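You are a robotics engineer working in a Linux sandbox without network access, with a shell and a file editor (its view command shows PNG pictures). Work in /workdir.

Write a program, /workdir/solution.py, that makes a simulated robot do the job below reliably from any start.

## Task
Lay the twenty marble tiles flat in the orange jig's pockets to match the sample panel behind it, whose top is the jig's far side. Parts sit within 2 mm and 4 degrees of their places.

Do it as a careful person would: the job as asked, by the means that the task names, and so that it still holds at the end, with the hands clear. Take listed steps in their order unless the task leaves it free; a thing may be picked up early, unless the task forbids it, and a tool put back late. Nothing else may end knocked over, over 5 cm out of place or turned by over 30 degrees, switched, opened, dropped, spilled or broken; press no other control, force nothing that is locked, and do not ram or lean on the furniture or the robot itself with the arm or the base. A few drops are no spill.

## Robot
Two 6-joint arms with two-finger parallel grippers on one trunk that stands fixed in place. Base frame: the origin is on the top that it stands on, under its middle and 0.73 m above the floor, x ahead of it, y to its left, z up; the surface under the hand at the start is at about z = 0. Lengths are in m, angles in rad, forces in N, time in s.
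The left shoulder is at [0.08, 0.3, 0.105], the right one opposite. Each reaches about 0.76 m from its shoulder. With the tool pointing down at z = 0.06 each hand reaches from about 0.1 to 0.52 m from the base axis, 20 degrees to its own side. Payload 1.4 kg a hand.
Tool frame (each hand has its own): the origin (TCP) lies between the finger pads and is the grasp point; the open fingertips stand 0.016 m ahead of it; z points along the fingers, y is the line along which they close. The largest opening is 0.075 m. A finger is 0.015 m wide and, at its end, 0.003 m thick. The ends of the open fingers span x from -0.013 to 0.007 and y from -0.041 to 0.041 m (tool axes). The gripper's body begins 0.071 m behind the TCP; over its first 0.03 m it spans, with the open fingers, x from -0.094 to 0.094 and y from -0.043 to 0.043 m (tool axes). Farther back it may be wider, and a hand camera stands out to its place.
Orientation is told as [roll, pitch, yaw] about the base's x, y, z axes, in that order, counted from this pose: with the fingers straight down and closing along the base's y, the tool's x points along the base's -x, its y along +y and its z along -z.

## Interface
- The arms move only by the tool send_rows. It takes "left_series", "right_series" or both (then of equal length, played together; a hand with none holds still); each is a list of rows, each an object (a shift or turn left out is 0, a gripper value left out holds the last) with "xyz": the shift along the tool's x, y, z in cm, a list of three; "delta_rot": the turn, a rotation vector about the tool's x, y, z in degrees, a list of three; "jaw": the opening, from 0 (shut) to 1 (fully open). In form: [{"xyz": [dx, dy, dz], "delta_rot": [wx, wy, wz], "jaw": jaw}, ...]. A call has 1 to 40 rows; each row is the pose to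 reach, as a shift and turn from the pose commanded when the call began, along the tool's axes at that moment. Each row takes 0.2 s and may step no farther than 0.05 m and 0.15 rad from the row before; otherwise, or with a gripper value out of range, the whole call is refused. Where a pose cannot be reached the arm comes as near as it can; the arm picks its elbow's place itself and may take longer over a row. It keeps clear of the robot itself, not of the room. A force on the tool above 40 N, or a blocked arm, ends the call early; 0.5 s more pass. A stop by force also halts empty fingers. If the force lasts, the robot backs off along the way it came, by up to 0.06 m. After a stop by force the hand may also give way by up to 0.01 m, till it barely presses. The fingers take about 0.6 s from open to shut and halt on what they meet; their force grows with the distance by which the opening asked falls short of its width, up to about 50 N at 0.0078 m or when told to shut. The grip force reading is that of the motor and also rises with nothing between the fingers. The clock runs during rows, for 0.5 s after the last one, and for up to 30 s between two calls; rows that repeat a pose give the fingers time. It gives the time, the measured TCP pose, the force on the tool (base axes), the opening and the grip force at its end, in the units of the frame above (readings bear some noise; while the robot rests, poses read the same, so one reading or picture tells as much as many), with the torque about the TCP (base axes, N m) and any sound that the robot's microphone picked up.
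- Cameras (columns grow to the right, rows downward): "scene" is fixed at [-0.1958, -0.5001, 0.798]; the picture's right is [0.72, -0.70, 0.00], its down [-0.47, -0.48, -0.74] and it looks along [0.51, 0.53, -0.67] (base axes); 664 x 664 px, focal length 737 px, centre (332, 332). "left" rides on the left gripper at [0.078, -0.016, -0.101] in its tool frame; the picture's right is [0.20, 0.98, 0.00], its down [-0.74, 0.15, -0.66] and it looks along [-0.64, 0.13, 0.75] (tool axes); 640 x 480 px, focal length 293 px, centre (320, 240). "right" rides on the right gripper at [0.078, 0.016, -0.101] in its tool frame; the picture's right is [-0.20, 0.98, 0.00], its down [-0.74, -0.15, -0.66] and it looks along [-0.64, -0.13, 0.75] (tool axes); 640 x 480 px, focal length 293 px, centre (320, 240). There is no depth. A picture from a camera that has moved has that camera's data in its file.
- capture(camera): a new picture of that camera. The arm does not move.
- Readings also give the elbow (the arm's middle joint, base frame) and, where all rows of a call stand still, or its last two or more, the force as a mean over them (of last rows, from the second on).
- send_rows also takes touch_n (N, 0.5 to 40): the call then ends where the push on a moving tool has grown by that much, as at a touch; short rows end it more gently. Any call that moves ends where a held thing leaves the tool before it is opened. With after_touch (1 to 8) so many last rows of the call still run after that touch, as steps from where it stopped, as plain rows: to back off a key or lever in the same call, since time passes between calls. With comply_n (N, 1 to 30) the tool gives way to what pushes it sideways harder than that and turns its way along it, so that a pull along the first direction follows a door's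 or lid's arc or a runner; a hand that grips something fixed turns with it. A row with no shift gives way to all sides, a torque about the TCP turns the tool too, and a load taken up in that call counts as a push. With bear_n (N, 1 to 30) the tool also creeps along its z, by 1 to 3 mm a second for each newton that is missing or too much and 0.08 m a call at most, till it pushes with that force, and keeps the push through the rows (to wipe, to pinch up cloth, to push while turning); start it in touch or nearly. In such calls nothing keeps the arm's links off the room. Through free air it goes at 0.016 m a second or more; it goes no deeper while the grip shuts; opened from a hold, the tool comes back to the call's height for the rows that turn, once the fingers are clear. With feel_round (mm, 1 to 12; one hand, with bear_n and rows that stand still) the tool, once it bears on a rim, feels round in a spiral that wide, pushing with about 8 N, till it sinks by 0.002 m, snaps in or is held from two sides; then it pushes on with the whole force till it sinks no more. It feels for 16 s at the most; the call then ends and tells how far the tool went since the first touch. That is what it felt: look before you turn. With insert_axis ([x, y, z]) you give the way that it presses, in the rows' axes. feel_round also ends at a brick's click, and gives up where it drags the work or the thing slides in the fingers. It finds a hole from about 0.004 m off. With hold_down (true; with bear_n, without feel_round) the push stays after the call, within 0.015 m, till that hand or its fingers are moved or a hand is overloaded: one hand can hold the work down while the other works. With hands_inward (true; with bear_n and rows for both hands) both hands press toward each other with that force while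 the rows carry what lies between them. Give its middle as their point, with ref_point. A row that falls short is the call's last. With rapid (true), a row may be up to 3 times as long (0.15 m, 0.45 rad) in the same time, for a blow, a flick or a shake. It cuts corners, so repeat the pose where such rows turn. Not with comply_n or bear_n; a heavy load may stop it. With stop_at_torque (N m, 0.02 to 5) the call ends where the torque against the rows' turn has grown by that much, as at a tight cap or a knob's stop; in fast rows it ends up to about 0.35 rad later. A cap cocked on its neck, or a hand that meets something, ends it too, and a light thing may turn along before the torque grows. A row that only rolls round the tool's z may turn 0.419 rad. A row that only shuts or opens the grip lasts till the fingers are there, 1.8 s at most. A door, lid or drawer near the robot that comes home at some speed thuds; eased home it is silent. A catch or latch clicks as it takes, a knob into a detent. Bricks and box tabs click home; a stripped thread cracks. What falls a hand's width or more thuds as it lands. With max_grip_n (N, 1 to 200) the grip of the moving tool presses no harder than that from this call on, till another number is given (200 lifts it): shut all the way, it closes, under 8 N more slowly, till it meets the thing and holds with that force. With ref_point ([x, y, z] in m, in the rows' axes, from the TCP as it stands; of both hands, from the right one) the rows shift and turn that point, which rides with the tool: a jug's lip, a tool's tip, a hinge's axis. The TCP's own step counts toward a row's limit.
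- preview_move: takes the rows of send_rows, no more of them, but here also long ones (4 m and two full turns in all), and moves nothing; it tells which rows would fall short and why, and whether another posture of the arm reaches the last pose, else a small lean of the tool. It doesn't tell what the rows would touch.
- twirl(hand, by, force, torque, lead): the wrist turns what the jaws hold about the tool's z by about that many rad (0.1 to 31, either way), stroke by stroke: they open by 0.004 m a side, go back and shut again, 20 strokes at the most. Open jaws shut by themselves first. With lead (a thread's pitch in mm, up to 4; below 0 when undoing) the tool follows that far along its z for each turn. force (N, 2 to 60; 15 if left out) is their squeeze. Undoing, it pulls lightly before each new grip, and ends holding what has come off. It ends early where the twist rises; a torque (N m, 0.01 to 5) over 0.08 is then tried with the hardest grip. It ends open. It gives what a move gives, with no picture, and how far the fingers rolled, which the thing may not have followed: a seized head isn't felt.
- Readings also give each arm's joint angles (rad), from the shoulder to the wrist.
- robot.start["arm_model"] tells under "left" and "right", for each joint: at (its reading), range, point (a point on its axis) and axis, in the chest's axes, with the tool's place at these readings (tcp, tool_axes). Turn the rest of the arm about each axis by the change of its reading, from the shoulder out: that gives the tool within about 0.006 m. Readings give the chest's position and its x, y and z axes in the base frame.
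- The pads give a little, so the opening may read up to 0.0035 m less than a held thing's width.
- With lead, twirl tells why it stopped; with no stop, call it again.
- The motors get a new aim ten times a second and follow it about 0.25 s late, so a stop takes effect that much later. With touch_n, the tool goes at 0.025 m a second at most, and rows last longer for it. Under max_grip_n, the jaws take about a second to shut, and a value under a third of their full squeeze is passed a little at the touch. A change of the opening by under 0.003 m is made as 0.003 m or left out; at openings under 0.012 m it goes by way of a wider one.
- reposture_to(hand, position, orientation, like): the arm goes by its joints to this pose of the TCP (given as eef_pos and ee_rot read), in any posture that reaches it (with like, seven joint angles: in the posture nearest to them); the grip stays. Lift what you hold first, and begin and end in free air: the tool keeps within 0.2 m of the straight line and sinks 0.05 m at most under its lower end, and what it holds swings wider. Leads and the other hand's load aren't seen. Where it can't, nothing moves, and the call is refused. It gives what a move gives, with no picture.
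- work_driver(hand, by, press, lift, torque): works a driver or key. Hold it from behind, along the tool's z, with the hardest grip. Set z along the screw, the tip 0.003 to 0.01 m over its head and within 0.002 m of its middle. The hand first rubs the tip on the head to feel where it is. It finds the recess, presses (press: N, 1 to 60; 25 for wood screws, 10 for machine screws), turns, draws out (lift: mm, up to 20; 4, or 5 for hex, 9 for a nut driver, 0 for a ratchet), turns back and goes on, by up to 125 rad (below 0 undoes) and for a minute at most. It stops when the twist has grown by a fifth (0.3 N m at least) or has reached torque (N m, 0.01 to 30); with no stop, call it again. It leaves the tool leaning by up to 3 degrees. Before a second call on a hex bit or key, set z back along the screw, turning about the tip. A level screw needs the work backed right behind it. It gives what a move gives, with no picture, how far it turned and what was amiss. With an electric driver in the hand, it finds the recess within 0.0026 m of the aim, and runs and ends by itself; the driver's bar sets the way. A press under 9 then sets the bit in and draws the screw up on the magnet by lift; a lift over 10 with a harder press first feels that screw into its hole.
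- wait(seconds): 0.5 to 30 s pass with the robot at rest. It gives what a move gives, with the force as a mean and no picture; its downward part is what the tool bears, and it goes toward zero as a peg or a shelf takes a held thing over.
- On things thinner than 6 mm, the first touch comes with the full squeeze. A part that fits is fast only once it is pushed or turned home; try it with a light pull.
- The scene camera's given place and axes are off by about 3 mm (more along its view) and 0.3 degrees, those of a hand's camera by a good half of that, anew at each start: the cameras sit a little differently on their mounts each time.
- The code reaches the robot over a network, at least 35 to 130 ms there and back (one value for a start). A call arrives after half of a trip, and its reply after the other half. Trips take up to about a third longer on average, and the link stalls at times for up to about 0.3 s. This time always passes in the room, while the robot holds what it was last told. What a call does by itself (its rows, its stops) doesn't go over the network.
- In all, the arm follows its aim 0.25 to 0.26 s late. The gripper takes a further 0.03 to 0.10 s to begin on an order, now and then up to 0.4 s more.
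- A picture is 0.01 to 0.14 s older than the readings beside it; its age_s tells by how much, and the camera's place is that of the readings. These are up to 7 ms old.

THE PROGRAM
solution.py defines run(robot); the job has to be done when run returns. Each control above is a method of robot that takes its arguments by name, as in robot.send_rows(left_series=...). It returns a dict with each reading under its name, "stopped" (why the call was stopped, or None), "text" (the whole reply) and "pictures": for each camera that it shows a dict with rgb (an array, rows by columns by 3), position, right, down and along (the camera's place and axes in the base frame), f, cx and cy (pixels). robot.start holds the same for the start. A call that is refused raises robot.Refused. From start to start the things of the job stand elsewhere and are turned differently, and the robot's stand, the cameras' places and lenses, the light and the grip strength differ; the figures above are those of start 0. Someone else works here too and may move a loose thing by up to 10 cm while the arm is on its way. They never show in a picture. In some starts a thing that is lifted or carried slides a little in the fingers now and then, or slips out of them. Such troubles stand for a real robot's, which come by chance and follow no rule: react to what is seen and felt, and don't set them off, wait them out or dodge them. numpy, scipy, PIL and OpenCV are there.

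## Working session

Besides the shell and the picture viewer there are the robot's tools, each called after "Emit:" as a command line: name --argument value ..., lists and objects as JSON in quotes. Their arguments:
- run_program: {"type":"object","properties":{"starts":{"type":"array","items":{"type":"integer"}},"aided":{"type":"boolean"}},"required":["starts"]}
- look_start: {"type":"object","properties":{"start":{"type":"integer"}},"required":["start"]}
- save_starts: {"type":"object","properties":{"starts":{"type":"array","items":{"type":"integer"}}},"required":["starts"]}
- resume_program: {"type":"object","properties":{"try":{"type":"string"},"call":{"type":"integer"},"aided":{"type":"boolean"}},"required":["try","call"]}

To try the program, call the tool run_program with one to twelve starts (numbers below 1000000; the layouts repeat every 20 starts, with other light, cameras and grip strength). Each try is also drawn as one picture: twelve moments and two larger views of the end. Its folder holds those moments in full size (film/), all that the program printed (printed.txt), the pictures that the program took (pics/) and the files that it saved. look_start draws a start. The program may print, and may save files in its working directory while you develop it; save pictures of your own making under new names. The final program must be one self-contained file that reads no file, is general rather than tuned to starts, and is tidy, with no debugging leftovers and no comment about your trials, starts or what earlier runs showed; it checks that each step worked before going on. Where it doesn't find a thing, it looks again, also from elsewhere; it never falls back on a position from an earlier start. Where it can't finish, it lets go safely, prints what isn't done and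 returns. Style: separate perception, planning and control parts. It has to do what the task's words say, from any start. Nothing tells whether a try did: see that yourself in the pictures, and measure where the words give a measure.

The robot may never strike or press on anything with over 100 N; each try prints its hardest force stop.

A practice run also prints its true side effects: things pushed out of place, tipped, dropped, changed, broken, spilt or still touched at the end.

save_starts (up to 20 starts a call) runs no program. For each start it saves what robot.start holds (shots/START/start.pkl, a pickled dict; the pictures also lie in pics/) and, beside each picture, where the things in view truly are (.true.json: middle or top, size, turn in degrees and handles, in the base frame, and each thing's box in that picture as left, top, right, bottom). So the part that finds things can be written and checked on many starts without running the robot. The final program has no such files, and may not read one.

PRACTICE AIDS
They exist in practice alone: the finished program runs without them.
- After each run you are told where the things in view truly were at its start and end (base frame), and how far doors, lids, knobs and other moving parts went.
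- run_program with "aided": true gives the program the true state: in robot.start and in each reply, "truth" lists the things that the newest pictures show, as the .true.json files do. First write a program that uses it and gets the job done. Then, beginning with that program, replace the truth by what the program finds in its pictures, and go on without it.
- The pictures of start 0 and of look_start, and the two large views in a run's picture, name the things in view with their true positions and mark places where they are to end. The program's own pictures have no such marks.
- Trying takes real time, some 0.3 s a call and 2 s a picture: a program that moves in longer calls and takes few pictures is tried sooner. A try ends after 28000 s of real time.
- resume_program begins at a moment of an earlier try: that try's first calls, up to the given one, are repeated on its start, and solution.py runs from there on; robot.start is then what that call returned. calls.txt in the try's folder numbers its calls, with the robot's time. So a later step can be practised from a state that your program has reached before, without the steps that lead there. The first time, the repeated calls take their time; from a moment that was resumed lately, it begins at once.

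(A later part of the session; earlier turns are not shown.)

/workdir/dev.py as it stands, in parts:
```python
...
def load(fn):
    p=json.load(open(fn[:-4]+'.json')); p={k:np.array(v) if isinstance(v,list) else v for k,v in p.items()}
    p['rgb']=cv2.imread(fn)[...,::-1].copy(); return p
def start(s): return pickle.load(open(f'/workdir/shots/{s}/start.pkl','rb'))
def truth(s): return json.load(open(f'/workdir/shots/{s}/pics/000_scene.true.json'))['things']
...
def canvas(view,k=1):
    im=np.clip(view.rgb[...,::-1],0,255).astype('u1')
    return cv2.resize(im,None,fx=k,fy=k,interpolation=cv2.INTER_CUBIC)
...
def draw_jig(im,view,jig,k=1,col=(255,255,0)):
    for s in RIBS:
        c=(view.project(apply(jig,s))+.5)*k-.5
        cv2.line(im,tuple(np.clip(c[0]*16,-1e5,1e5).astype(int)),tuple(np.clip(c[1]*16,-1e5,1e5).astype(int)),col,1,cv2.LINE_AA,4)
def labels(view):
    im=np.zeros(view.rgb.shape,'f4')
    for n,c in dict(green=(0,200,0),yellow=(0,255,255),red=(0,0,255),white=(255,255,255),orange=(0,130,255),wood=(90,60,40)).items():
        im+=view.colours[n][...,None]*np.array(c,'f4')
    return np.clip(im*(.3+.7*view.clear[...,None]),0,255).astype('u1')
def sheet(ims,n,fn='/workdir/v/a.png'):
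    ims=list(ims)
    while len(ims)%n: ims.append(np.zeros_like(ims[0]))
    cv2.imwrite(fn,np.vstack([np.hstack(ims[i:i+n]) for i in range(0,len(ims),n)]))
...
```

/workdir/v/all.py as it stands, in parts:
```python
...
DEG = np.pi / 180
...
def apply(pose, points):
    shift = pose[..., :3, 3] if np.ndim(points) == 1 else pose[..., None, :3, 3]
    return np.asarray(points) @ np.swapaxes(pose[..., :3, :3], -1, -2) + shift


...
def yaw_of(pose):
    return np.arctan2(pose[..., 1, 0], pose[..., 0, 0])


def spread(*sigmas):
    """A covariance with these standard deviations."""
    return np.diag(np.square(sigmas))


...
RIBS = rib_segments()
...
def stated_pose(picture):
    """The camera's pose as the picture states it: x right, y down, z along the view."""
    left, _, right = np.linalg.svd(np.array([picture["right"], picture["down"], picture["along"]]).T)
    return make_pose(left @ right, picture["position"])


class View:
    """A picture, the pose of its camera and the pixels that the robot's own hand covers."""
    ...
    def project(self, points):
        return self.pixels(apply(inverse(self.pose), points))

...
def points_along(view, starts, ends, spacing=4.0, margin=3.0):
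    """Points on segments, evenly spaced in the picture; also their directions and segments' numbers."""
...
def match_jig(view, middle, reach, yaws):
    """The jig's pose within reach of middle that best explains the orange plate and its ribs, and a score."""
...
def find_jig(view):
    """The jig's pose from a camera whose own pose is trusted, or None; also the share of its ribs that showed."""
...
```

View /workdir/runs/015_start20/pics/007_scene.png

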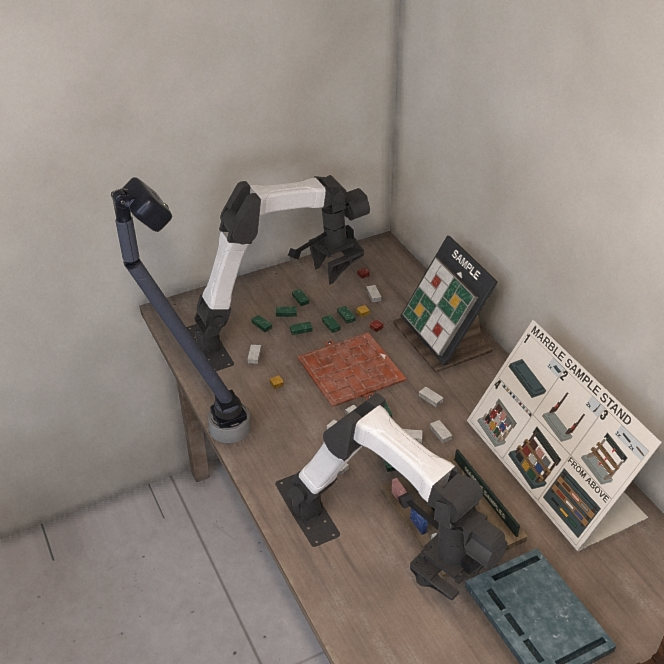

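```bash
cd /workdir; cat parts/g_job.py
```

```text
MOST_STEPS, MOST_SETBACKS, MOST_NIPS = 220, 45, 4
PRESS_OPENING, PRESS_DEPTH = 15 * MM, 10 * MM


class Job:
    """The work, step by step; each step looks at how it went."""

    def __init__(self, robot):
        self.robot = robot
        self.hands = {side: Hand(robot, side) for side in SIDES}
        self.bench = self.planner = self.move = self.aim = None
        self.active, self.parked, self.setbacks = "left", set(), 0
        self.fallen, self.mislaid = [], []

    def attempt(self, action, *arguments):
        """What the action gives, or None after a setback.

        A fallen tile is to be looked for; any other failure counts against the pose that the hand was making for.
        """
        try:
            return action(*arguments)
        except Setback as setback:
            print(f"Setback: {setback}")
            self.setbacks += 1
            if isinstance(setback, Slip):
                self.fallen.append(setback.tile)
            elif self.aim:
                self.planner.shunned.append(self.aim)
            self.aim = None

    # ---- Moving

    def rise(self, hand, extra=0.0):
        if hand.squeezes and not hand.load:
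            hand.release(10 * MM)
        goal = raised(self.planner.hover(hand, hand.pose), extra)
        if goal[2, 3] - hand.pose[2, 3] > 6 * MM:
            hand.shift(goal, 8 * MM)

    def follow_route(self, hand, goal, opening=None):
        self.rise(hand)
        route = self.planner.route(hand, goal)
        if route is None:
            raise Setback(f"the {hand.side} hand has no clear way")
        hand.move(paced(route, 30 * MM), None if hand.load else opening)

    def park(self, *sides):
        for side in sides:
            if side not in self.parked:
                self.follow_route(self.hands[side], self.planner.parking[side], MAX_OPENING)
                self.parked.add(side)

    def park_both(self):
        self.park(self.active, other_side(self.active))

    def travel(self, hand, goal, opening=MAX_OPENING):
        """Brings a hand over the goal, with the other one out of its way."""
        self.aim = hand.side, goal
        self.park(other_side(hand.side))
        self.active = hand.side
        self.parked.discard(hand.side)
        self.follow_route(hand, self.planner.hover(hand, goal), opening)

    # ---- Looking

    def robot_spheres(self, looking=None):
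        arms = [arm_spheres(side, hand.pose)[HAND_SPHERES.stop if side == looking else 0:] for side, hand in self.hands.items()]
        return np.concatenate([MAST] + arms)

    def look(self, hand):
        """Takes in a picture from the hand's camera; returns its view and the loose tiles that it measured."""
        view = hand.view_of(hand.capture())
        view.cover_solids(self.bench.fixtures, self.robot_spheres(hand.side))
        held = hand.load_in_world() if hand.load else None
        if held:
            place_held(view, held, hand.in_base_axes(SLIDE_SPREAD))
        measured = self.bench.study(view, held)
        if measured is None:
            raise Setback(f"the {hand.side} camera's picture doesn't match the jig")
        hand.learn(view, held)
        self.bench.weigh_laid(view, held)
        return view, measured

    def tour(self, action, target, distance, count, sides=SIDES, direction=(0, 0, -1)):
        """Brings a camera to one viewpoint of the target after another, and yields what action(hand) gives there."""
        def visit(hand, pose):
            self.travel(hand, pose)
            return action(hand)

        eyes = []
        for _ in range(count):
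            viewpoint = self.planner.viewpoint(sides, target, distance, direction, eyes)
            if viewpoint is None:
                return
            hand, pose = self.hands[viewpoint[0]], viewpoint[1]
            eyes.append(apply(pose, hand.mount[:3, 3]))
            if outcome := self.attempt(visit, hand, pose):
                yield outcome

    def scene_view(self, reply=None):
        """The scene camera's view, and the spheres round the robot at that time."""
        picture = (reply or self.robot.capture(camera="scene"))["pictures"]["scene"]
        return View(picture, stated_pose(picture), spread(*[1e-6] * 6)), self.robot_spheres()

    def study_scene(self, view, spheres):
        if self.bench.pattern is None:
            self.bench.pattern = read_panel(view, self.bench.jig)[0]
        view.cover_solids(self.bench.fixtures, spheres)
        self.bench.study(view)

    # ---- Getting to know the bench

    def survey(self):
        scenes = [self.scene_view(self.robot.start)]
        jig, support = find_jig(scenes[0][0])
        for radius in (0.22, 0.34):
            if support < 0.7:
                self.attempt(self.uncover_bench, scenes[0][0].eye, radius)
                scenes.append(self.scene_view())
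                jig, support = max((jig, support), find_jig(scenes[-1][0]), key=lambda found: found[1])
        if support < 0.2:
            raise Setback("the jig can't be found")
        self.bench = Bench(jig)
        self.planner = Planner(self.bench, self.hands)
        self.attempt(self.park_both)
        for scene in scenes + [self.scene_view()]:
            self.study_scene(*scene)
        for side in SIDES[::-1]:
            for distance, first in ((0.26, True), (0.2, False)):
                if not any(self.tour(functools.partial(self.calibrate, with_mount=first), jig[:3, 3], distance, 5, [side])):
                    raise Setback(f"the {side} camera can't make out the jig")
        facing = jig[:3, :3] @ turn_y(30 * DEG)[:, 0]
        if self.bench.pattern is None and not any(self.tour(self.read_sample, apply(jig, PANEL_MIDDLE), 0.32, 6, SIDES, facing)):
            raise Setback("the sample panel can't be read")

    def uncover_bench(self, eye, radius):
        """Draws the arms in; the one that the scene camera looks over is swung aside."""
        for side, hand in self.hands.items():
            start = joint_angles(side, hand.pose)
            drawn_in = joint_angles(side, folded_pose(side, start[0], radius))
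            aside = np.r_[OUTWARD[side] * 70 * DEG if OUTWARD[side] * eye[1] > 0.3 else start[0], drawn_in[1:]]
            hand.move(paced(joint_axes(side, np.r_[np.linspace(start, drawn_in, 20), np.linspace(drawn_in, aside, 20)])[2], 30 * MM))

    def calibrate(self, hand, with_mount):
        """Learns where the hand truly is from a view of the empty jig; False if the jig doesn't show."""
        picture = hand.capture()
        if with_mount:
            hand.check_mount(picture)
        view = hand.view_of(picture)
        if not align_with_jig(view, self.bench.jig):
            return False
        hand.learn(view, None)
        return True

    def read_sample(self, hand):
        self.bench.pattern = read_panel(hand.view_of(hand.capture()), self.bench.jig)[0]
        return self.bench.pattern is not None

    # ---- Finding tiles

    def looks_round(self):
        """Looks for loose tiles, ever more thoroughly, and yields after each look."""
        for afresh in (False, True):
            self.park_both()
            self.bench.bare &= not afresh
            self.study_scene(*self.scene_view())
            yield
            visited = []
            while (spot := self.bench.unseen_spot(visited)) is not None:
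                visited.append(spot)
                yield any(self.tour(self.look, spot, 0.22, 2))
            while self.mislaid:
                tile = self.mislaid.pop()
                yield self.bench.lacks(tile.colour) and self.hunt(tile, 0.13)

    def hunt(self, lost, reach):
        """Looks from up to three sides for a tile that was last known near here, however it lies; tells if it was found."""
        known, views, spot = self.bench.tiles(), [], np.r_[lost.xy, TILE_HEIGHT]
        for view, measured in self.tour(self.look, spot, 0.15 + reach, 3):
            new = [tile for tile in measured if tile.colour == lost.colour and not any(same_place(tile, other) for other in known)]
            if any(np.linalg.norm(tile.xy - lost.xy) < reach or not self.bench.lacks(lost.colour) for tile in new):
                return True
            views.append(view)
            stray = find_stray(views, lost.colour, spot, reach, self.bench.jig, self.bench.tiles()) if len(views) > 1 else None
            if stray and stray.match > 0.14:
                self.bench.add_stray(stray)
                return True
        return False

    def recover(self, hand):
        """Lifts the hand well clear of a tile that has fallen, and finds that tile."""
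        lost = self.fallen.pop()
        self.attempt(self.rise, hand, 0.05)
        if not (self.hunt(lost, 0.075) or self.hunt(lost, 0.13)):
            self.mislaid.append(lost)

    def sight(self, hand, tile, must_show=True):
        """The tile as the hand's camera now measures it."""
        for seen in self.look(hand)[1]:
            if seen.colour == tile.colour and same_place(seen, tile):
                seen.pose = max(seen.alike(seen.pose), key=lambda pose: pose[:3, 0] @ tile.pose[:3, 0])
                return seen
        if not must_show and tile in self.bench.loose:
            return tile
        self.bench.loose = [other for other in self.bench.loose if not same_place(other, tile)]
        self.mislaid.append(tile)
        raise Setback(f"a {tile.colour} tile isn't where it was")

    # ---- Moving a tile

    def pick(self, move):
        hand, width = self.hands[move.side], grip_width(move.tile, move.grasp)
        self.travel(hand, move.tile.pose @ move.grasp, width + 2 * FINGER_ROOM)
        tile = self.sight(hand, move.tile)
        goal = tile.pose @ move.grasp
        if not np.isfinite(self.planner.finger_cost(tile, move.grasp[None, None]) + self.planner.work_cost(hand.side, goal[None])):
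            raise Setback(f"there is no room to take a {tile.colour} tile this way")
        hand.settle(raised(goal, 18 * MM), 2.5 * MM, 8 * MM)
        for tries in range(3):
            hand.settle(goal, 2 * MM, 1.5 * MM)
            tile = self.sight(hand, tile, must_show=False)
            goal = tile.pose @ move.grasp
            hand.settle(goal, 1.5 * MM, 0.7 * MM)
            hand.set_opening(0)
            gripped = hand.grips(width) and hand.opening < width + 4.5 * MM
            if gripped and (tries == 2 or hand.miss(goal)[1] < (1.1 if move.by_rim else 3) * MM):
                break
            hand.set_opening(width + 2 * FINGER_ROOM)
            if not gripped:
                raise Setback(f"the fingers didn't get hold of a {tile.colour} tile")
        self.bench.loose.remove(tile)
        self.lift(hand, tile, move)

    def rescue(self, move):
        """Takes up a stray tile; should that fail, it has to be found anew."""
        hand, width, goal = self.hands[move.side], grip_width(move.tile, move.grasp), move.tile.pose @ move.grasp
        self.travel(hand, goal, width + 2 * FINGER_ROOM)
        self.look(hand)
        self.fallen.append(move.tile)
        if move.tile not in self.bench.loose:
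            raise Setback(f"a stray {move.tile.colour} tile isn't where it was")
        self.bench.loose.remove(move.tile)
        hand.settle(raised(goal, 22 * MM), 2 * MM, 8 * MM)
        hand.settle(goal, 1.5 * MM, 1 * MM)
        hand.set_opening(0)
        if not hand.grips(width):
            raise Setback(f"the fingers didn't get hold of a stray {move.tile.colour} tile")
        self.fallen.pop()
        self.lift(hand, move.tile, move)

    def lift(self, hand, tile, move):
        hand.take(tile)
        self.move = move
        self.rise(hand)

    def deliver(self, hand):
        """Tries once to lay the held tile; else puts it down where it can be taken better."""
        place = self.planner.pocket_place(hand, self.move.pocket) if self.move.by_rim else None
        self.move = self.move._replace(by_rim=False)
        if place is None:
            self.put_down(hand)
        else:
            self.lay(hand, place)

    def put_down(self, hand):
        place = self.planner.ground_place(hand, self.move.pocket)
        if place is None:
            self.study_scene(*self.scene_view())
            raise Setback("there is no room to put a tile down")
        self.travel(hand, place @ inverse(hand.load.pose))
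        self.look(hand)
        tile = hand.load.moved_to(place, None)
        if any(other.distance(tile.corners()).min() < 8 * MM or same_place(other, tile) for other in self.bench.loose):
            raise Setback("a place on the bench is no longer free")
        hand.settle(raised(place, 4 * MM) @ inverse(hand.load.pose), 3 * MM, 2 * MM)
        hand.shift(raised(place, -0.5 * MM) @ inverse(hand.load.pose), 3 * MM, touching=True)
        tile.pose[:2, 3] = (hand.pose @ hand.load.pose)[:2, 3]
        (self.fallen if self.move.tile.is_stray or place[2, 2] < 0.99 else self.bench.loose).append(tile)
        hand.release(10 * MM)
        self.rise(hand)

    def load_miss(self, hand, goal):
        """How far sideways a new picture has the held tile from this pose."""
        self.look(hand)
        if not hand.load_shows:
            raise Setback("the held tile can't be made out")
        return hand.miss(goal @ inverse(hand.load.pose))[0]

    def line_up(self, hand, place):
        """Holds the tile just over its pocket's ribs, as exactly as the camera can tell."""
        over = raised(place, RIB_TOP - FLOOR + 3.5 * MM)
        for _ in range(3):
            hand.settle(over @ inverse(hand.load.pose), 0.7 * MM, 1.7 * MM)
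            if self.load_miss(hand, over) < 0.9 * MM:
                return

    def ease_in(self, hand, place):
        """Lowers the tile into the pocket with a small circling; tells whether it sank between the ribs."""
        goal = raised(place, -1 * MM) @ inverse(hand.load.pose)
        circle = make_pose(position=turn_z(np.linspace(0, 2 * np.pi, 9))[:, :, 0] * 1.6 * MM) @ goal
        hand.move([*paced([hand.pose, goal], 3 * MM), goal, *circle, goal], touching=True)
        return (hand.pose @ hand.load.pose)[2, 3] - place[2, 3] < 4.2 * MM

    def lay(self, hand, place):
        self.travel(hand, place @ inverse(hand.load.pose))
        self.load_miss(hand, place)
        hand.settle(raised(place, TILE_HEIGHT + 6 * MM) @ inverse(hand.load.pose), 1.3 * MM, 4 * MM)
        for tries in range(3):
            self.line_up(hand, place)
            if self.ease_in(hand, place):
                break
        self.bench.mark_laid(self.move.pocket)
        hand.release(3.8 * MM)
        self.leave_tile(hand)

    def leave_tile(self, hand):
        hand.shift(raised(hand.pose, 12 * MM), 5 * MM)
        hand.shift(raised(hand.pose, 16 * MM), opening=MAX_OPENING)
        self.look(hand)

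    # ---- Shifting a tile with the fingertips

    def drag(self, drag):
        """Presses the fingertips on a tile's top and slides it along the bench."""
        hand = self.hands[drag.side]
        self.travel(hand, drag.tile.pose @ drag.press)
        tile = self.sight(hand, drag.tile)
        hand.set_opening(PRESS_OPENING)
        hand.settle(raised(tile.pose @ drag.press, 5 * MM), 2 * MM, 2 * MM)
        pressed, slide = raised(tile.pose @ drag.press, -PRESS_DEPTH), make_pose(position=np.linspace(0, drag.shift, 13))
        hand.move([*paced([hand.pose, pressed], 3 * MM), *slide @ pressed], touching=True)
        tile.pose = slide[-1] @ tile.pose
        self.leave_tile(hand)

    def nip_home(self, tile):
        """Closes the fingertips just over the laid tiles; that pushes one that hangs on a rib into its pocket."""
        rise = np.abs((inverse(tile.pose) @ tile.likeliest)[2, :2]) * tile.half[:2]
        lengthwise = not tile.nips[-1] if tile.nips else bool(rise[0] > rise[1] + 0.5 * MM)
        tile.nips.append(lengthwise)
        cost, side, nip = self.planner.best_touch(tile, nips(tile)[int(lengthwise)::2])
        if not np.isfinite(cost):
            raise Setback(f"a {tile.colour} tile in the jig is out of reach")
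        hand, width, goal = self.hands[side], grip_width(tile, nip), tile.pose @ nip
        self.travel(hand, goal, width + 2 * FINGER_ROOM)
        for height in (9 * MM, 0):
            self.look(hand)
            hand.settle(raised(goal, height), 0.8 * MM + height / 6, 0.8 * MM + height / 4)
        hand.set_opening(width - 7 * MM)
        hand.set_opening(width + FINGER_ROOM)
        tile.forget()
        self.leave_tile(hand)

    # ---- Checking the laid tiles

    def make_sure(self, tile):
        """Looks at a laid tile from other sides till it is plain how it lies."""
        views = self.tour(self.look, tile.pose[:3, 3], 0.18, 3)
        while abs(tile.seating) < PLAIN_SEATING and not tile.is_missing and next(views, None):
            pass

    def inspect(self):
        """Judges all laid tiles afresh."""
        for tile in self.bench.laid.values():
            tile.forget()
        list(self.tour(self.look, self.bench.jig[:3, 3], 0.21, 3))
        for tile in self.bench.laid.values():
            self.make_sure(tile)

    def faults(self):
        return [pocket for pocket, tile in self.bench.laid.items()
                if tile.is_missing or tile.seating < (0 if len(tile.nips) < MOST_NIPS else -PLAIN_SEATING)]

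    def mend(self, pocket):
        tile = self.bench.laid[pocket]
        self.make_sure(tile)
        if pocket not in self.faults():
            return
        if tile.is_missing:
            self.fallen.append(self.bench.laid.pop(pocket))
        elif len(tile.nips) < MOST_NIPS:
            self.nip_home(tile)
        else:
            self.bench.loose.append(self.bench.laid.pop(pocket).moved_to(tile.likeliest, None))

    # ---- The whole job

    def step(self):
        """Does the next piece of work; False when nothing more can be done."""
        hand = self.hands[self.active]
        if hand.load:
            self.deliver(hand)
        elif self.fallen:
            self.recover(hand)
        elif move := self.planner.next_rescue():
            self.rescue(move)
        elif self.faults():
            self.mend(self.faults()[0])
        elif not self.bench.empty_pockets():
            self.inspect()
            return bool(self.faults())
        elif (move := self.planner.next_move(self.active)) is None:
            return any(self.planner.next_move(self.active) or self.planner.next_rescue() or self.faults() for _ in self.looks_round())
        elif isinstance(move, Drag):
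            self.drag(move)
        else:
            self.pick(move)
        return True

    def work(self):
        self.survey()
        for _ in range(MOST_STEPS):
            if self.setbacks > MOST_SETBACKS or self.attempt(self.step) is False:
                return

    def finish(self):
        """Puts down what is still held and takes both hands out of the way."""
        hand = self.hands[self.active]
        for _ in range(4 if self.planner else 0):
            if hand.load:
                self.attempt(self.put_down, hand)
            if not hand.load:
                self.attempt(self.park_both)

    def undone(self):
        if self.bench is None or self.bench.pattern is None:
            return ["no tile is laid"]
        return [f"no {self.bench.pattern[pocket]} tile lies flat in the pocket at row {pocket[0] + 1}, column {pocket[1] + 1}"
                for pocket in self.bench.empty_pockets() + self.faults()]


def run(robot):
    job = Job(robot)
    try:
        job.work()
    except Setback as setback:
        print(f"Stopped: {setback}")
    job.finish()
    print("\n".join(f"Not done: {what}" for what in job.undone()) or "All twenty tiles lie in their pockets.")
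```

```bash
cd /workdir; cat > t37.py <<'E'
from dev import *
ims=[]
for f in ['000','004','007']:
    p=load(f'runs/015_start20/pics/{f}_scene.png')
    v=View(p,stated_pose(p),spread(*[1e-6]*6))
    j,sc=match_jig(v,np.array([0.35,0]),0.4,np.arange(-45,45,3)*DEG)
    jig,sup=find_jig(v)
    print(f,None if j is None else (j[:2,3],yaw_of(j)/DEG),sc,None if jig is None else jig[:2,3],sup)
    a=canvas(v,3); 
    if jig is not None: draw_jig(a,v,jig,3)
    b=cv2.resize(labels(v),None,fx=3,fy=3,interpolation=cv2.INTER_NEAREST)
    ims+= [a[800:1300,750:1450],b[800:1300,750:1450]]
    log=np.log(cv2.GaussianBlur(v.rgb,(0,0),.8)+4)
    r,y=log[...,0]-log[...,1],log[...,1]-log[...,2]
    print('jig',np.median(r[355:385,335:375]),np.median(y[355:385,335:375]),'wood',np.median(r[390:420,280:300]),np.median(y[390:420,280:300]),'red',r[326,377],y[326,377])
sheet(ims,2)
E
python t37.py
```

```text
000 (array([0.37, 0.07]), np.float64(0.0)) 0.36624545 [0.37 0.07] 0.0
jig 0.05220282 0.017209053 wood 0.16519451 0.124219894 red 0.6965287 0.16467047
004 (array([0.38, 0.06]), np.float64(0.0)) 0.6553314 [0.38 0.06] 0.0
jig 0.45815897 0.20617104 wood 0.03300786 -0.0056812763 red 0.7192285 0.14748311
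007 (array([0.37, 0.06]), np.float64(0.0)) 0.96655 [0.37 0.06] 0.0
jig 0.47498536 0.2155056 wood 0.16667318 0.124456406 red 0.7282021 0.13365579
```

Emit:
save_starts --starts '[20,1001,1002,1003,1004,1005,1006,1007,1008,1009,1010,1011,1012,1013,1014,1015,1016,1017,1018,1019]'

```text
shots/20: start.pkl, pics/000_scene.true.json, pics/000_right.true.json, pics/000_left.true.json
shots/1001: start.pkl, pics/000_scene.true.json, pics/000_right.true.json, pics/000_left.true.json
shots/1002: start.pkl, pics/000_scene.true.json, pics/000_right.true.json, pics/000_left.true.json
shots/1003: start.pkl, pics/000_scene.true.json, pics/000_right.true.json, pics/000_left.true.json
shots/1004: start.pkl, pics/000_scene.true.json, pics/000_right.true.json, pics/000_left.true.json
shots/1005: start.pkl, pics/000_scene.true.json, pics/000_right.true.json, pics/000_left.true.json
shots/1006: start.pkl, pics/000_scene.true.json, pics/000_right.true.json, pics/000_left.true.json
shots/1007: start.pkl, pics/000_scene.true.json, pics/000_right.true.json, pics/000_left.true.json
shots/1008: start.pkl, pics/000_scene.true.json, pics/000_right.true.json, pics/000_left.true.json
shots/1009: start.pkl, pics/000_scene.true.json, pics/000_right.true.json, pics/000_left.true.json
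shots/1010: start.pkl, pics/000_scene.true.json, pics/000_right.true.json, pics/000_left.true.json
shots/1011: start.pkl, pics/000_scene.true.json, pics/000_right.true.json, pics/000_left.true.json
shots/1012: start.pkl, pics/000_scene.true.json, pics/000_right.true.json, pics/000_left.true.json
shots/1013: start.pkl, pics/000_scene.true.json, pics/000_right.true.json, pics/000_left.true.json
shots/1014: start.pkl, pics/000_scene.true.json, pics/000_right.true.json, pics/000_left.true.json
shots/1015: start.pkl, pics/000_scene.true.json, pics/000_right.true.json, pics/000_left.true.json
shots/1016: start.pkl, pics/000_scene.true.json, pics/000_right.true.json, pics/000_left.true.json
shots/1017: start.pkl, pics/000_scene.true.json, pics/000_right.true.json, pics/000_left.true.json
shots/1018: start.pkl, pics/000_scene.true.json, pics/000_right.true.json, pics/000_left.true.json
shots/1019: start.pkl, pics/000_scene.true.json, pics/000_right.true.json, pics/000_left.true.json
```

View /workdir/v/a.png

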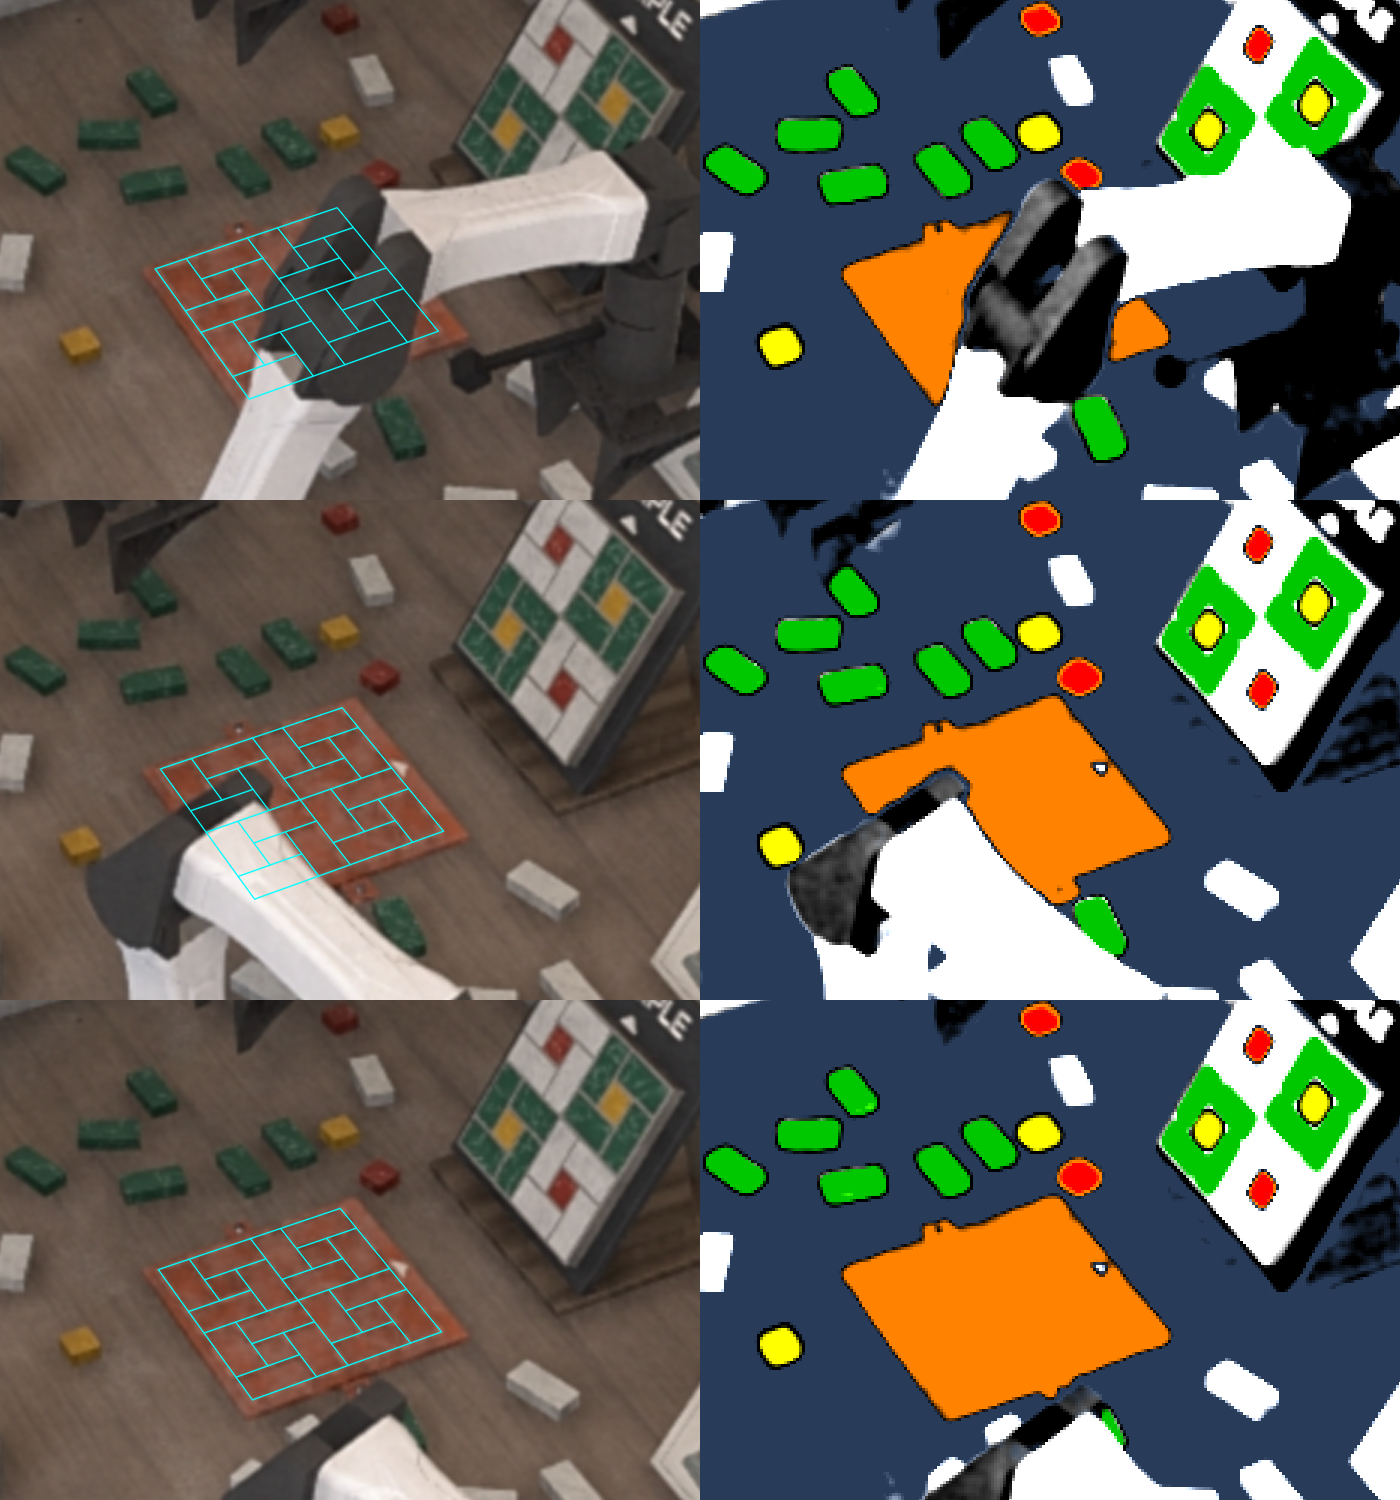

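```bash
cd /workdir; sed -n '/^def image_normals/,/^def hidden_by/p' parts/b_percept.py; python -c "
import json
for t in json.load(open('shots/20/pics/000_scene.true.json'))['things']:
    if 'marble' not in t['name'] or 'jig' in t['name']: print(t)
"
```

```text
def image_normals(view, points, directions, outward):
    """The points' pixels, and the edge's normals there that point the way of outward."""
    pixels = view.project(points)
    along = view.project(points + directions * 1e-3) - pixels
    normals = along[:, ::-1] * [-1, 1] / (np.linalg.norm(along, axis=1, keepdims=True) + 1e-12)
    side = np.sum((view.project(points + outward * 1e-4) - pixels) * normals, axis=1)
    return pixels, normals * np.where(side < 0, -1, 1)[:, None]


BEVEL = np.array([0.27, 0.27, 0.4]) * MM
PROFILE_STEP = 0.5
PROFILE_PAD = 4


def profiles(view, pixels, normals, radius):
    """Colours across an edge, averaged along it, and the offsets at which they were taken."""
    reach = int(np.ceil(radius / PROFILE_STEP)) + PROFILE_PAD + 1
    offsets = np.arange(-reach, reach + 1) * PROFILE_STEP
    across = pixels[:, None] + normals[:, None] * offsets[:, None]
    along = normals[:, ::-1] * [-1, 1]
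    grid = across[:, :, None] + along[:, None, None] * np.arange(-2, 3)[:, None]
    return sample(view.rgb, grid).mean(2), offsets[PROFILE_PAD:-PROFILE_PAD]


def shifted(profile, steps):
    return profile[:, PROFILE_PAD + steps:profile.shape[1] - PROFILE_PAD + steps]


def best_peak(response, weight, offsets, radius):
    """The offset and strength of each response's best peak."""
    before, here, after = response[:, :-2], response[:, 1:-1], response[:, 2:]
    strength = np.where((here >= before) & (here > after), here * weight[:, 1:-1], 0)
    best = np.argmax(strength * np.exp(-0.5 * (offsets[1:-1] / radius) ** 2), axis=1)
    at = np.arange(len(best)), best
    fraction = 0.5 * (before[at] - after[at]) / np.minimum(before[at] - 2 * here[at] + after[at], -1e-6)
    return offsets[1:-1][best] + PROFILE_STEP * np.clip(fraction, -1, 1), strength[at]


def tint(rgb):
    """Coordinates in which shade counts for less than hue."""
    log = np.log(rgb + 8)
    return np.stack([log[..., 0] - log[..., 1], 0.8 * (log[..., 1] - log[..., 2]), 0.25 * log.mean(-1)], -1)


def find_steps(view, pixels, normals, inside, radius):
    """Where the colour first leaves that of the face inside the edge, and how plain that step is."""
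    profile, offsets = profiles(view, pixels, normals, radius + 1.5)
    response = np.linalg.norm(shifted(profile, 1) - shifted(profile, -1), axis=2)
    unlike = np.linalg.norm(tint(shifted(profile, 0)) - tint(inside)[:, None], axis=2)
    low = unlike[:, :len(offsets) // 2].min(1, keepdims=True)
    limit = low + np.clip(0.45 * (unlike.max(1, keepdims=True) - low), 0.02, 0.16)
    belonging = np.cumsum(np.clip((limit - unlike) / (limit - low), -1, 1), axis=1)
    weight = np.exp((belonging - belonging.max(1, keepdims=True)) / 2.5) * (np.abs(offsets) <= radius + 0.3)
    offset, strength = best_peak(response, weight, offsets, 1.5 * radius)
    return offset, ramp(strength, 1.2, 5) * ramp(low[:, 0], 0.3, 0.18)


def find_ridges(view, pixels, normals, radius):
    """Where a rib's light top runs; normals point away from its visible flank."""
    profile, offsets = profiles(view, pixels, normals, radius)
    grey = profile.mean(2)
    response = shifted(grey, 0) - (shifted(grey, -3) + shifted(grey, 3)) / 2
    warm = ramp(np.log((shifted(profile, 0)[..., 0] + 4) / (shifted(profile, 0)[..., 2] + 4)), 0.15, 0.3)
    offset, strength = best_peak(response, warm * (shifted(grey, 0) > shifted(grey, -3) - 3), offsets, radius)
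    return offset, ramp(strength, 2.5, 9)


def hidden_by(view, points, boxes, margin=0.7 * MM):
```

```bash
cd /workdir; cat > t38.py <<'E'
from dev import *
p=load(f'runs/015_start20/pics/007_scene.png')
v=View(p,stated_pose(p),spread(*[1e-6]*6))
jig,_=find_jig(v)
L=np.linalg.norm(v.project(apply(jig,RIBS[:,0]))-v.project(apply(jig,RIBS[:,1])),axis=1)
print(L.min(),L.max(),len(points_along(v,apply(jig,RIBS[:,0]),apply(jig,RIBS[:,1]),6.,6.)[0]),v.focal,v.eye)
for s in [20]+list(range(1001,1020))+list(range(20)):
    p=start(s)['pictures']['scene']; v=View(p,stated_pose(p),spread(*[1e-6]*6))
    th=truth(s); J=[t for t in th if 'jig' in t['name']]
    jig,sup=find_jig(v)
    L=np.linalg.norm(v.project(apply(jig,RIBS[:,0]))-v.project(apply(jig,RIBS[:,1])),axis=1)
    print(s,round(v.focal),v.eye,'len %.1f %.1f'%(L.min(),L.max()),jig[:2,3]*1000,'%.1f'%(yaw_of(jig)/DEG),'%.2f'%sup,[(t['name'],t.get('middle',t.get('top'))) for t in J])
print([t['name'] for t in th])
E
python t38.py
```

```text
8.500186553156295 11.417599336033451 0 912.2 [-0.45 -1.46  1.61]
20 912 [-0.45 -1.46  1.61] len 8.5 11.4 [372.  66.] -0.0 0.00 []
1001 912 [-0.05 -0.79  1.17] len 15.5 19.6 [347.85 -54.37] -0.2 0.23 []
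1002 627 [-0.3  -0.49  0.62] len 12.5 15.6 [353.52 150.16] -0.3 1.00 []
1003 912 [-0.41 -0.7   0.98] len 15.1 17.8 [344.89  45.35] -0.2 0.99 []
1004 740 [-0.17 -0.33  0.9 ] len 16.2 19.2 [346.43 146.84] -0.1 0.99 []
1005 636 [-0.08  0.07  1.02] len 15.0 18.1 [345.76 -52.31] 0.1 0.97 []
1006 912 [-0.14 -0.84  1.03] len 14.1 19.4 [346.1   46.19] 0.2 0.49 []
1007 892 [-0.34 -0.38  0.82] len 17.9 23.4 [300.22 107.51] 0.0 0.99 []
1008 912 [-0.18 -0.73  1.09] len 15.5 19.4 [341.39   3.98] 0.3 0.66 []
1009 709 [ 0.11 -0.06  1.03] len 19.6 20.8 [346.88  -1.24] 0.0 0.97 []
1010 822 [-0.17 -0.48  0.77] len 15.2 20.9 [345.98 246.78] 0.1 0.95 []
1011 795 [-0.16 -0.51  0.78] len 14.4 19.9 [349.13 248.77] 0.3 0.95 []
1012 741 [-0.15 -0.44  0.79] len 15.7 20.0 [350.73 156.11] -0.2 0.91 []
1013 912 [-0.27 -0.57  1.17] len 16.1 18.2 [347.93  44.83] -0.1 0.97 []
1014 594 [0.09 0.01 1.1 ] len 15.2 16.3 [345.72 -46.54] -0.4 0.87 []
1015 912 [-0.24 -0.77  1.55] len 12.7 14.8 [343.67  51.15] 0.1 0.84 []
1016 692 [-0.06 -0.51  0.81] len 15.4 20.0 [349.78  44.05] 0.0 0.94 []
1017 663 [-0.17 -0.52  0.82] len 14.7 17.9 [345.04   1.22] -0.1 0.94 []
1018 820 [-0.08 -0.4   0.91] len 19.3 22.6 [346.27  50.44] -0.3 0.98 []
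1019 699 [-0.08 -0.43  0.85] len 14.7 19.3 [347.23 152.18] -0.1 0.94 []
0 737 [-0.2 -0.5  0.8] len 15.8 19.4 [345.4   52.42] 0.3 0.97 []
1 606 [-0.05  0.13  1.04] len 14.6 17.0 [347.4  -51.93] 0.1 0.88 []
2 815 [-0.2  -0.32  0.85] len 17.5 21.9 [351.21 147.03] -0.0 0.95 []
3 912 [-0.32 -0.73  1.01] len 14.9 18.3 [348.03  52.  ] 0.0 0.87 []
4 761 [-0.19 -0.35  0.88] len 16.4 19.7 [342.47 151.51] 0.0 0.98 []
5 630 [-0.07  0.07  1.03] len 14.9 17.9 [348.69 -53.51] 0.0 0.90 []
6 912 [-0.12 -0.83  1.04] len 14.0 19.4 [340.05  56.1 ] 0.2 0.45 []
7 843 [-0.29 -0.46  0.8 ] len 17.6 21.5 [304.75 102.78] -0.2 0.96 []
8 700 [ 0.1  -0.51  0.9 ] len 16.3 21.0 [348.86   0.41] -0.0 0.76 []
9 912 [-0.23 -0.94  1.39] len 12.5 15.5 [353.07 -10.78] -0.2 0.49 []
10 793 [-0.1  -0.4   0.89] len 15.5 20.6 [347.12 244.03] 0.0 0.93 []
11 743 [-0.02 -0.47  0.88] len 14.0 19.6 [340.61 242.58] -0.6 0.95 []
12 659 [-0.22 -0.34  0.83] len 14.3 17.8 [344.48 144.85] -0.1 0.97 []
13 834 [-0.2  -0.52  0.76] len 17.8 22.0 [345.43  44.46] -0.1 0.99 []
14 912 [-0.22 -0.97  1.51] len 12.2 14.9 [347.   -53.19] -0.1 0.32 []
15 698 [ 0.11 -0.64  0.77] len 13.6 21.4 [340.77  51.35] -2.4 0.03 []
16 772 [-0.11 -0.49  0.8 ] len 17.2 21.8 [344.23  56.44] 0.2 0.94 []
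17 793 [-0.02  0.11  1.06] len 19.2 21.9 [355.21  -4.1 ] -0.2 0.99 []
18 677 [ 0.01 -0.02  1.05] len 17.5 19.0 [355.69  49.57] -0.1 0.73 []
19 622 [ 0.01 -0.35  0.95] len 13.9 17.3 [349.85 147.11] -0.1 0.97 []
['white marble tile', 'white marble tile', 'green marble tile', 'green marble tile', 'red marble square', 'white marble tile', 'yellow marble square', 'green marble tile', 'white marble tile', 'green marble tile', 'green marble tile', 'green marble tile', 'white marble tile', 'white marble tile', 'yellow marble square', 'green marble tile']
```

```bash
cd /workdir; cat parts/c_calib.py parts/d_bench.py
```

```text
# ---- Where the hands truly are -------------------------------------------------------

class Calibration:
    """A Kalman filter for the error between a hand's read pose and its true one.

    The state holds the joints' offsets, their sag under gravity, offsets of the arm's base and of the
    tool, the play of the first joint, and a local remainder that fades as the arm moves on.
    """

    LOCAL = slice(-6, None)
    LOCAL_SPREAD = spread(1.2 * MM, 1.2 * MM, 1.0 * MM, 0.2 * DEG, 0.2 * DEG, 0.2 * DEG)
    STEP_SPREAD = spread(0.25 * MM, 0.25 * MM, 0.2 * MM, 0.06 * DEG, 0.06 * DEG, 0.06 * DEG)
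    PLAY = 0.0022

    def __init__(self, side, read):
        self.side, self.read, self.slack = side, read, 0.0
        self.covariance = spread(*[1.5 * DEG] * 6, 0.04, 0.04, 0.08, 0.08, 8 * MM, 8 * MM, 2 * MM, 0.3 * DEG, 0.3 * DEG, 0.3 * DEG,
                                 *[1.5 * MM] * 3, *[0.5 * DEG] * 3, 0.5, *np.sqrt(np.diag(self.LOCAL_SPREAD)))
        self.state = np.zeros(len(self.covariance))
        self.state[-7] = 1.0

    def slopes(self, read, slack):
        points, axes, _ = joint_axes(self.side, joint_angles(self.side, read))
        joints = np.c_[np.cross(axes, read[:3, 3] - points), axes].T
        weight = apply(read, WRIST_IN_TOOL * [0.6, 0, 0.6])
        torques = np.sum(axes * np.cross(weight - points, [0, 0, -1]), axis=1)
        return np.c_[joints, (joints * torques)[:, 1:5], carried_step(ARM_BASES[self.side], read[:3, 3]),
                     np.kron(np.eye(2), read[:3, :3]), joints[:, 0] * slack, np.eye(6)]

    def slack_at(self, read):
        swung = joint_angles(self.side, read)[0] - joint_angles(self.side, self.read)[0]
        return np.clip(self.slack - swung, -self.PLAY, self.PLAY)

    def fading(self, read):
        step = difference(read, self.read)
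        return np.exp(-np.linalg.norm(step[:3]) / 0.25 - np.linalg.norm(step[3:]) / 2.0)

    def error_at(self, read):
        state = self.state.copy()
        state[self.LOCAL] *= self.fading(read)
        return self.slopes(read, self.slack_at(read)) @ state

    def true_pose(self, read):
        return nudge(read, self.error_at(read))

    def read_pose(self, true):
        """The pose that will be read when the hand truly stands at this one."""
        read = true
        for _ in range(4):
            read = nudge(true, -self.error_at(read))
        return read

    def joint_offsets(self):
        """About how much larger the joints' angles for a true pose are than their readings will be."""
        angles = np.array([joint_angles(self.side, self.read)[0], 0.6, 1.5, 1.1, 0, 0])
        return joint_angles(self.side, self.true_pose(joint_axes(self.side, angles)[2])) - angles

    def follow(self, read):
        """Takes note that the hand has moved."""
        keep = np.ones(len(self.state))
        keep[self.LOCAL] = self.fading(read)
        self.state *= keep
        self.covariance *= np.outer(keep, keep)
        self.covariance[self.LOCAL, self.LOCAL] += (1 - keep[-1] ** 2) * self.LOCAL_SPREAD + self.STEP_SPREAD
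        self.slack, self.read = self.slack_at(read), read

    def expect(self, mount):
        """The camera's likely pose, its covariance and how it depends on the state."""
        tool = self.true_pose(self.read)
        camera = tool @ mount
        slopes = carried_step(tool[:3, 3], camera[:3, 3]) @ self.slopes(self.read, self.slack)
        return camera, slopes @ self.covariance @ slopes.T, slopes

    def learn(self, mount, view):
        """Takes over the camera pose that a fit has drawn from the expected one and a picture."""
        camera, covariance, slopes = self.expect(mount)
        gain = self.covariance @ slopes.T @ np.linalg.inv(covariance)
        for _ in range(3):
            self.state += gain @ difference(view.pose, self.true_pose(self.read) @ mount)
        self.covariance -= gain @ (covariance - view.covariance) @ gain.T
        self.covariance = (self.covariance + self.covariance.T) / 2


# ---- What is known of the bench ------------------------------------------------------

GROUND_STEP = 5 * MM
PLAIN_SEATING = 2.5


def top_points(tile):
    grid = np.linspace(-0.75, 0.75, 5)
    return apply(tile.pose, np.array([[a, b, 1] for a in grid for b in grid]) * tile.half)


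def same_place(first, second):
    return np.linalg.norm(first.pose[:3, 3] - second.pose[:3, 3]) < 14 * MM


def pooled_support(bodies):
    """How many edge points of these bodies showed, and what share of them fitted."""
    seen = sum(body.seen for body in bodies)
    return seen, sum(body.seen * body.support for body in bodies) / max(seen, 1)


class LaidTile(Tile):
    """A tile that was put into a pocket, with what pictures say for each way that it may lie there."""

    def __init__(self, colour, pose):
        super().__init__(colour, pose, flat_spread(0.6 * MM, 1 * DEG))
        poses, self.flat = ways_to_lie(self.size)
        self.ways, self.nips = pose @ poses, []
        self.forget()

    def forget(self):
        self.scores, self.most = np.zeros((2, len(self.ways)))

    def weigh(self, view, others):
        score, most = evidence(view, self, self.ways, others)
        self.scores += score
        self.most += most

    @property
    def likeliest(self):
        return self.ways[self.scores.argmax()]

    @property
    def is_missing(self):
        best = self.scores.argmax()
        return self.most[best] > 8 and self.scores[best] < 0.2 * self.most[best]

    @property
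    def seating(self):
        """By how much the pictures speak for a tile flat in its pocket against one that hangs on a rib."""
        return self.scores[self.flat].max() - self.scores[~self.flat].max()


class Bench:
    """The jig, the tiles in it, the loose tiles and the ground that has been seen bare."""

    def __init__(self, jig):
        self.jig = jig
        self.fixtures = furniture(jig) + BASE_PLATES
        self.pattern, self.loose, self.laid = None, [], {}
        x, y = np.meshgrid(np.arange(-0.4, 0.39, GROUND_STEP), np.arange(-0.56, 0.49, GROUND_STEP), indexing="ij")
        self.ground = apply(jig, np.stack([x, y, np.zeros_like(x)], -1))
        self.open = self.is_open(self.ground[..., :2])
        self.bare = np.zeros(x.shape, bool)

    def is_open(self, xy):
        """Whether a loose tile could lie here."""
        points = np.insert(xy, 2, TILE_HEIGHT / 2, axis=-1)
        free = np.min([box.distance(points) for box in self.fixtures], axis=0) > 6 * MM
        near = np.min([np.linalg.norm(xy - base[:2], axis=-1) for base in ARM_BASES.values()], axis=0) < 0.75
        return free & near & (xy[..., 0] > -0.04) & (np.linalg.norm(xy, axis=-1) > 0.065) & ~over_jig(self.jig, xy)

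    def tiles(self, apart_from=None):
        return [tile for tile in [*self.loose, *self.laid.values()] if tile is not apart_from]

    def strays(self):
        return [tile for tile in self.loose if tile.is_stray]

    def empty_pockets(self):
        return [pocket for pocket in POCKETS if pocket not in self.laid]

    def count(self, colour):
        return sum(tile.colour == colour for tile in self.tiles())

    def lacks(self, colour):
        return self.count(colour) < list(self.pattern.values()).count(colour)

    def proper_tile(self, pocket):
        return Tile(self.pattern[pocket], pocket_pose(self.jig, pocket))

    def is_covered(self, pocket):
        """Whether a stray tile lies in the way of this pocket."""
        points = top_points(self.proper_tile(pocket))
        return any(tile.distance(points).min() < 12 * MM for tile in self.strays())

    def mark_laid(self, pocket):
        self.laid[pocket] = LaidTile(self.pattern[pocket], pocket_pose(self.jig, pocket))

    def add_stray(self, tile):
        """Notes a tile that has fallen; it counts as laid if it lies in or on a pocket that is meant for it."""
        for other in self.laid.values():
            if np.linalg.norm(other.xy - tile.xy) < 0.07:
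                other.forget()
        for pocket in self.empty_pockets():
            if self.pattern[pocket] == tile.colour and tile.lies_flat:
                steps = np.abs(difference(tile.alike(tile.pose), pocket_pose(self.jig, pocket)))
                if np.any(np.all(steps < [4.5 * MM, 4.5 * MM, 4 * MM, 20 * DEG, 20 * DEG, 7 * DEG], axis=1)):
                    return self.mark_laid(pocket)
        self.loose.append(tile)

    # ---- Taking in a picture

    def study(self, view, held=None):
        """Fits the camera, the held tile and all else in view to a picture, and notes what it showed.

        Returns the loose tiles that it measured, or None if the picture can't be squared with the jig.
        """
        laid, carried = [tile for tile in self.laid.values() if view.is_near(tile.xy)], [held] if held else []
        for radii in ((6, 4, 2.5), (14, 10, 6, 4, 2.5)):
            if held:
                held.pose = view.prior[0] @ inverse(view.pose) @ held.pose
            for body in [view] + laid:
                body.pose = body.prior[0]
            fit(view, radii, self.jig, laid, held, self.loose, rigid=True)
            tiles = self.tiles_in(view, carried)
            unseen = [known for known in self.loose if not any(same_place(known, tile) for tile in tiles)]
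            fit(view, (2.5, 1.5, 1.5), self.jig, tiles + laid, held, unseen)
            seen, support = pooled_support([view] + laid)
            if seen < 80 or support > 0.7:
                break
        for tile in laid:
            tile.pose = tile.prior[0]
        if seen >= 80 and support < 0.5:
            return None
        for tile in tiles + carried:
            tile.match = match_of([view], tile, [other for other in tiles + laid + carried if other is not tile])
        measured = [tile for tile in tiles if tile.seen >= 10 and tile.match > 0.2 and tile.support + tile.match > 1.0
                    and view.shows(top_points(tile), carried).mean() > 0.6]
        self.note_tiles(view, measured, carried)
        self.note_ground(view, carried)
        return measured

    def tiles_in(self, view, carried):
        """The loose tiles that may be in the picture: the known ones, and any that their colour gives away."""
        groups = [[tile] for tile in self.loose
                  if not tile.is_stray and view.is_near(tile.xy) and view.shows(top_points(tile), carried).mean() > 0.5]
        for tile in find_tiles(view, self.is_open, [*self.laid.values(), *self.strays(), *carried]):
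            group = next((group for group in groups if group[0].colour == tile.colour and same_place(group[0], tile)), None)
            if group:
                group.append(tile)
            elif tile.match > 0.6:
                groups.append([tile])
        return [place_loose(view, group, [other for other in self.tiles() + carried if not same_place(other, group[0])])
                for group in groups]

    def note_tiles(self, view, measured, carried):
        def is_gone(tile):
            shown = top_points(tile)[view.shows(top_points(tile), carried)]
            return view.is_near(tile.xy) and len(shown) > 15 and sample(view.colours["wood"], view.project(shown)).mean() > 0.7

        self.loose = [known for known in self.loose if not is_gone(known)]
        for tile in sorted(measured, key=lambda tile: tile.match):
            self.loose = [known for known in self.loose if tile.distance(known.pose[:3, 3]) > 5 * MM] + [tile]

    def weigh_laid(self, view, held):
        """Adds what a close picture says of the laid tiles that are still in doubt."""
        for tile in self.laid.values():
            if tile.seating < 2 * PLAIN_SEATING and np.linalg.norm(tile.pose[:3, 3] - view.eye) < 0.3:
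                tile.weigh(view, self.tiles(tile) + ([held] if held else []))

    def note_ground(self, view, carried):
        cells = self.open & ~self.bare & view.is_near(self.ground[..., :2])
        points = self.ground[cells]
        self.bare[cells] = view.shows(points, self.loose + carried) & (sample(view.colours["wood"], view.project(points)) > 0.5)

    # ---- Room on the bench

    def room_on(self, cells, margin):
        """For each cell of the ground, how far it is inside these cells, less the loose tiles and a margin round them."""
        for tile in self.loose:
            cells = cells & (tile.distance(self.ground) > margin)
        return cv2.distanceTransform(np.pad(cells, 1).astype(np.uint8), cv2.DIST_L2, 5)[1:-1, 1:-1] * GROUND_STEP

    def free_spots(self):
        """Places where a tile can be put down, and the room that each has."""
        room = self.room_on(self.bare, 3 * MM)[::4, ::4]
        return self.ground[::4, ::4][room > 38 * MM], room[room > 38 * MM]

    def unseen_spot(self, visited):
        """The most promising place where a tile could lie unseen, or None."""
        room = self.room_on(self.open & ~self.bare, 8 * MM)
        for spot in visited:
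            room[np.linalg.norm(self.ground - spot, axis=-1) < 0.05] = 0
        spots, room = self.ground[room > 11 * MM], room[room > 11 * MM]
        if len(spots) == 0:
            return None
        return spots[np.argmin(np.linalg.norm(spots - self.jig[:3, 3], axis=1) - 4 * np.minimum(room, 0.04))]
```

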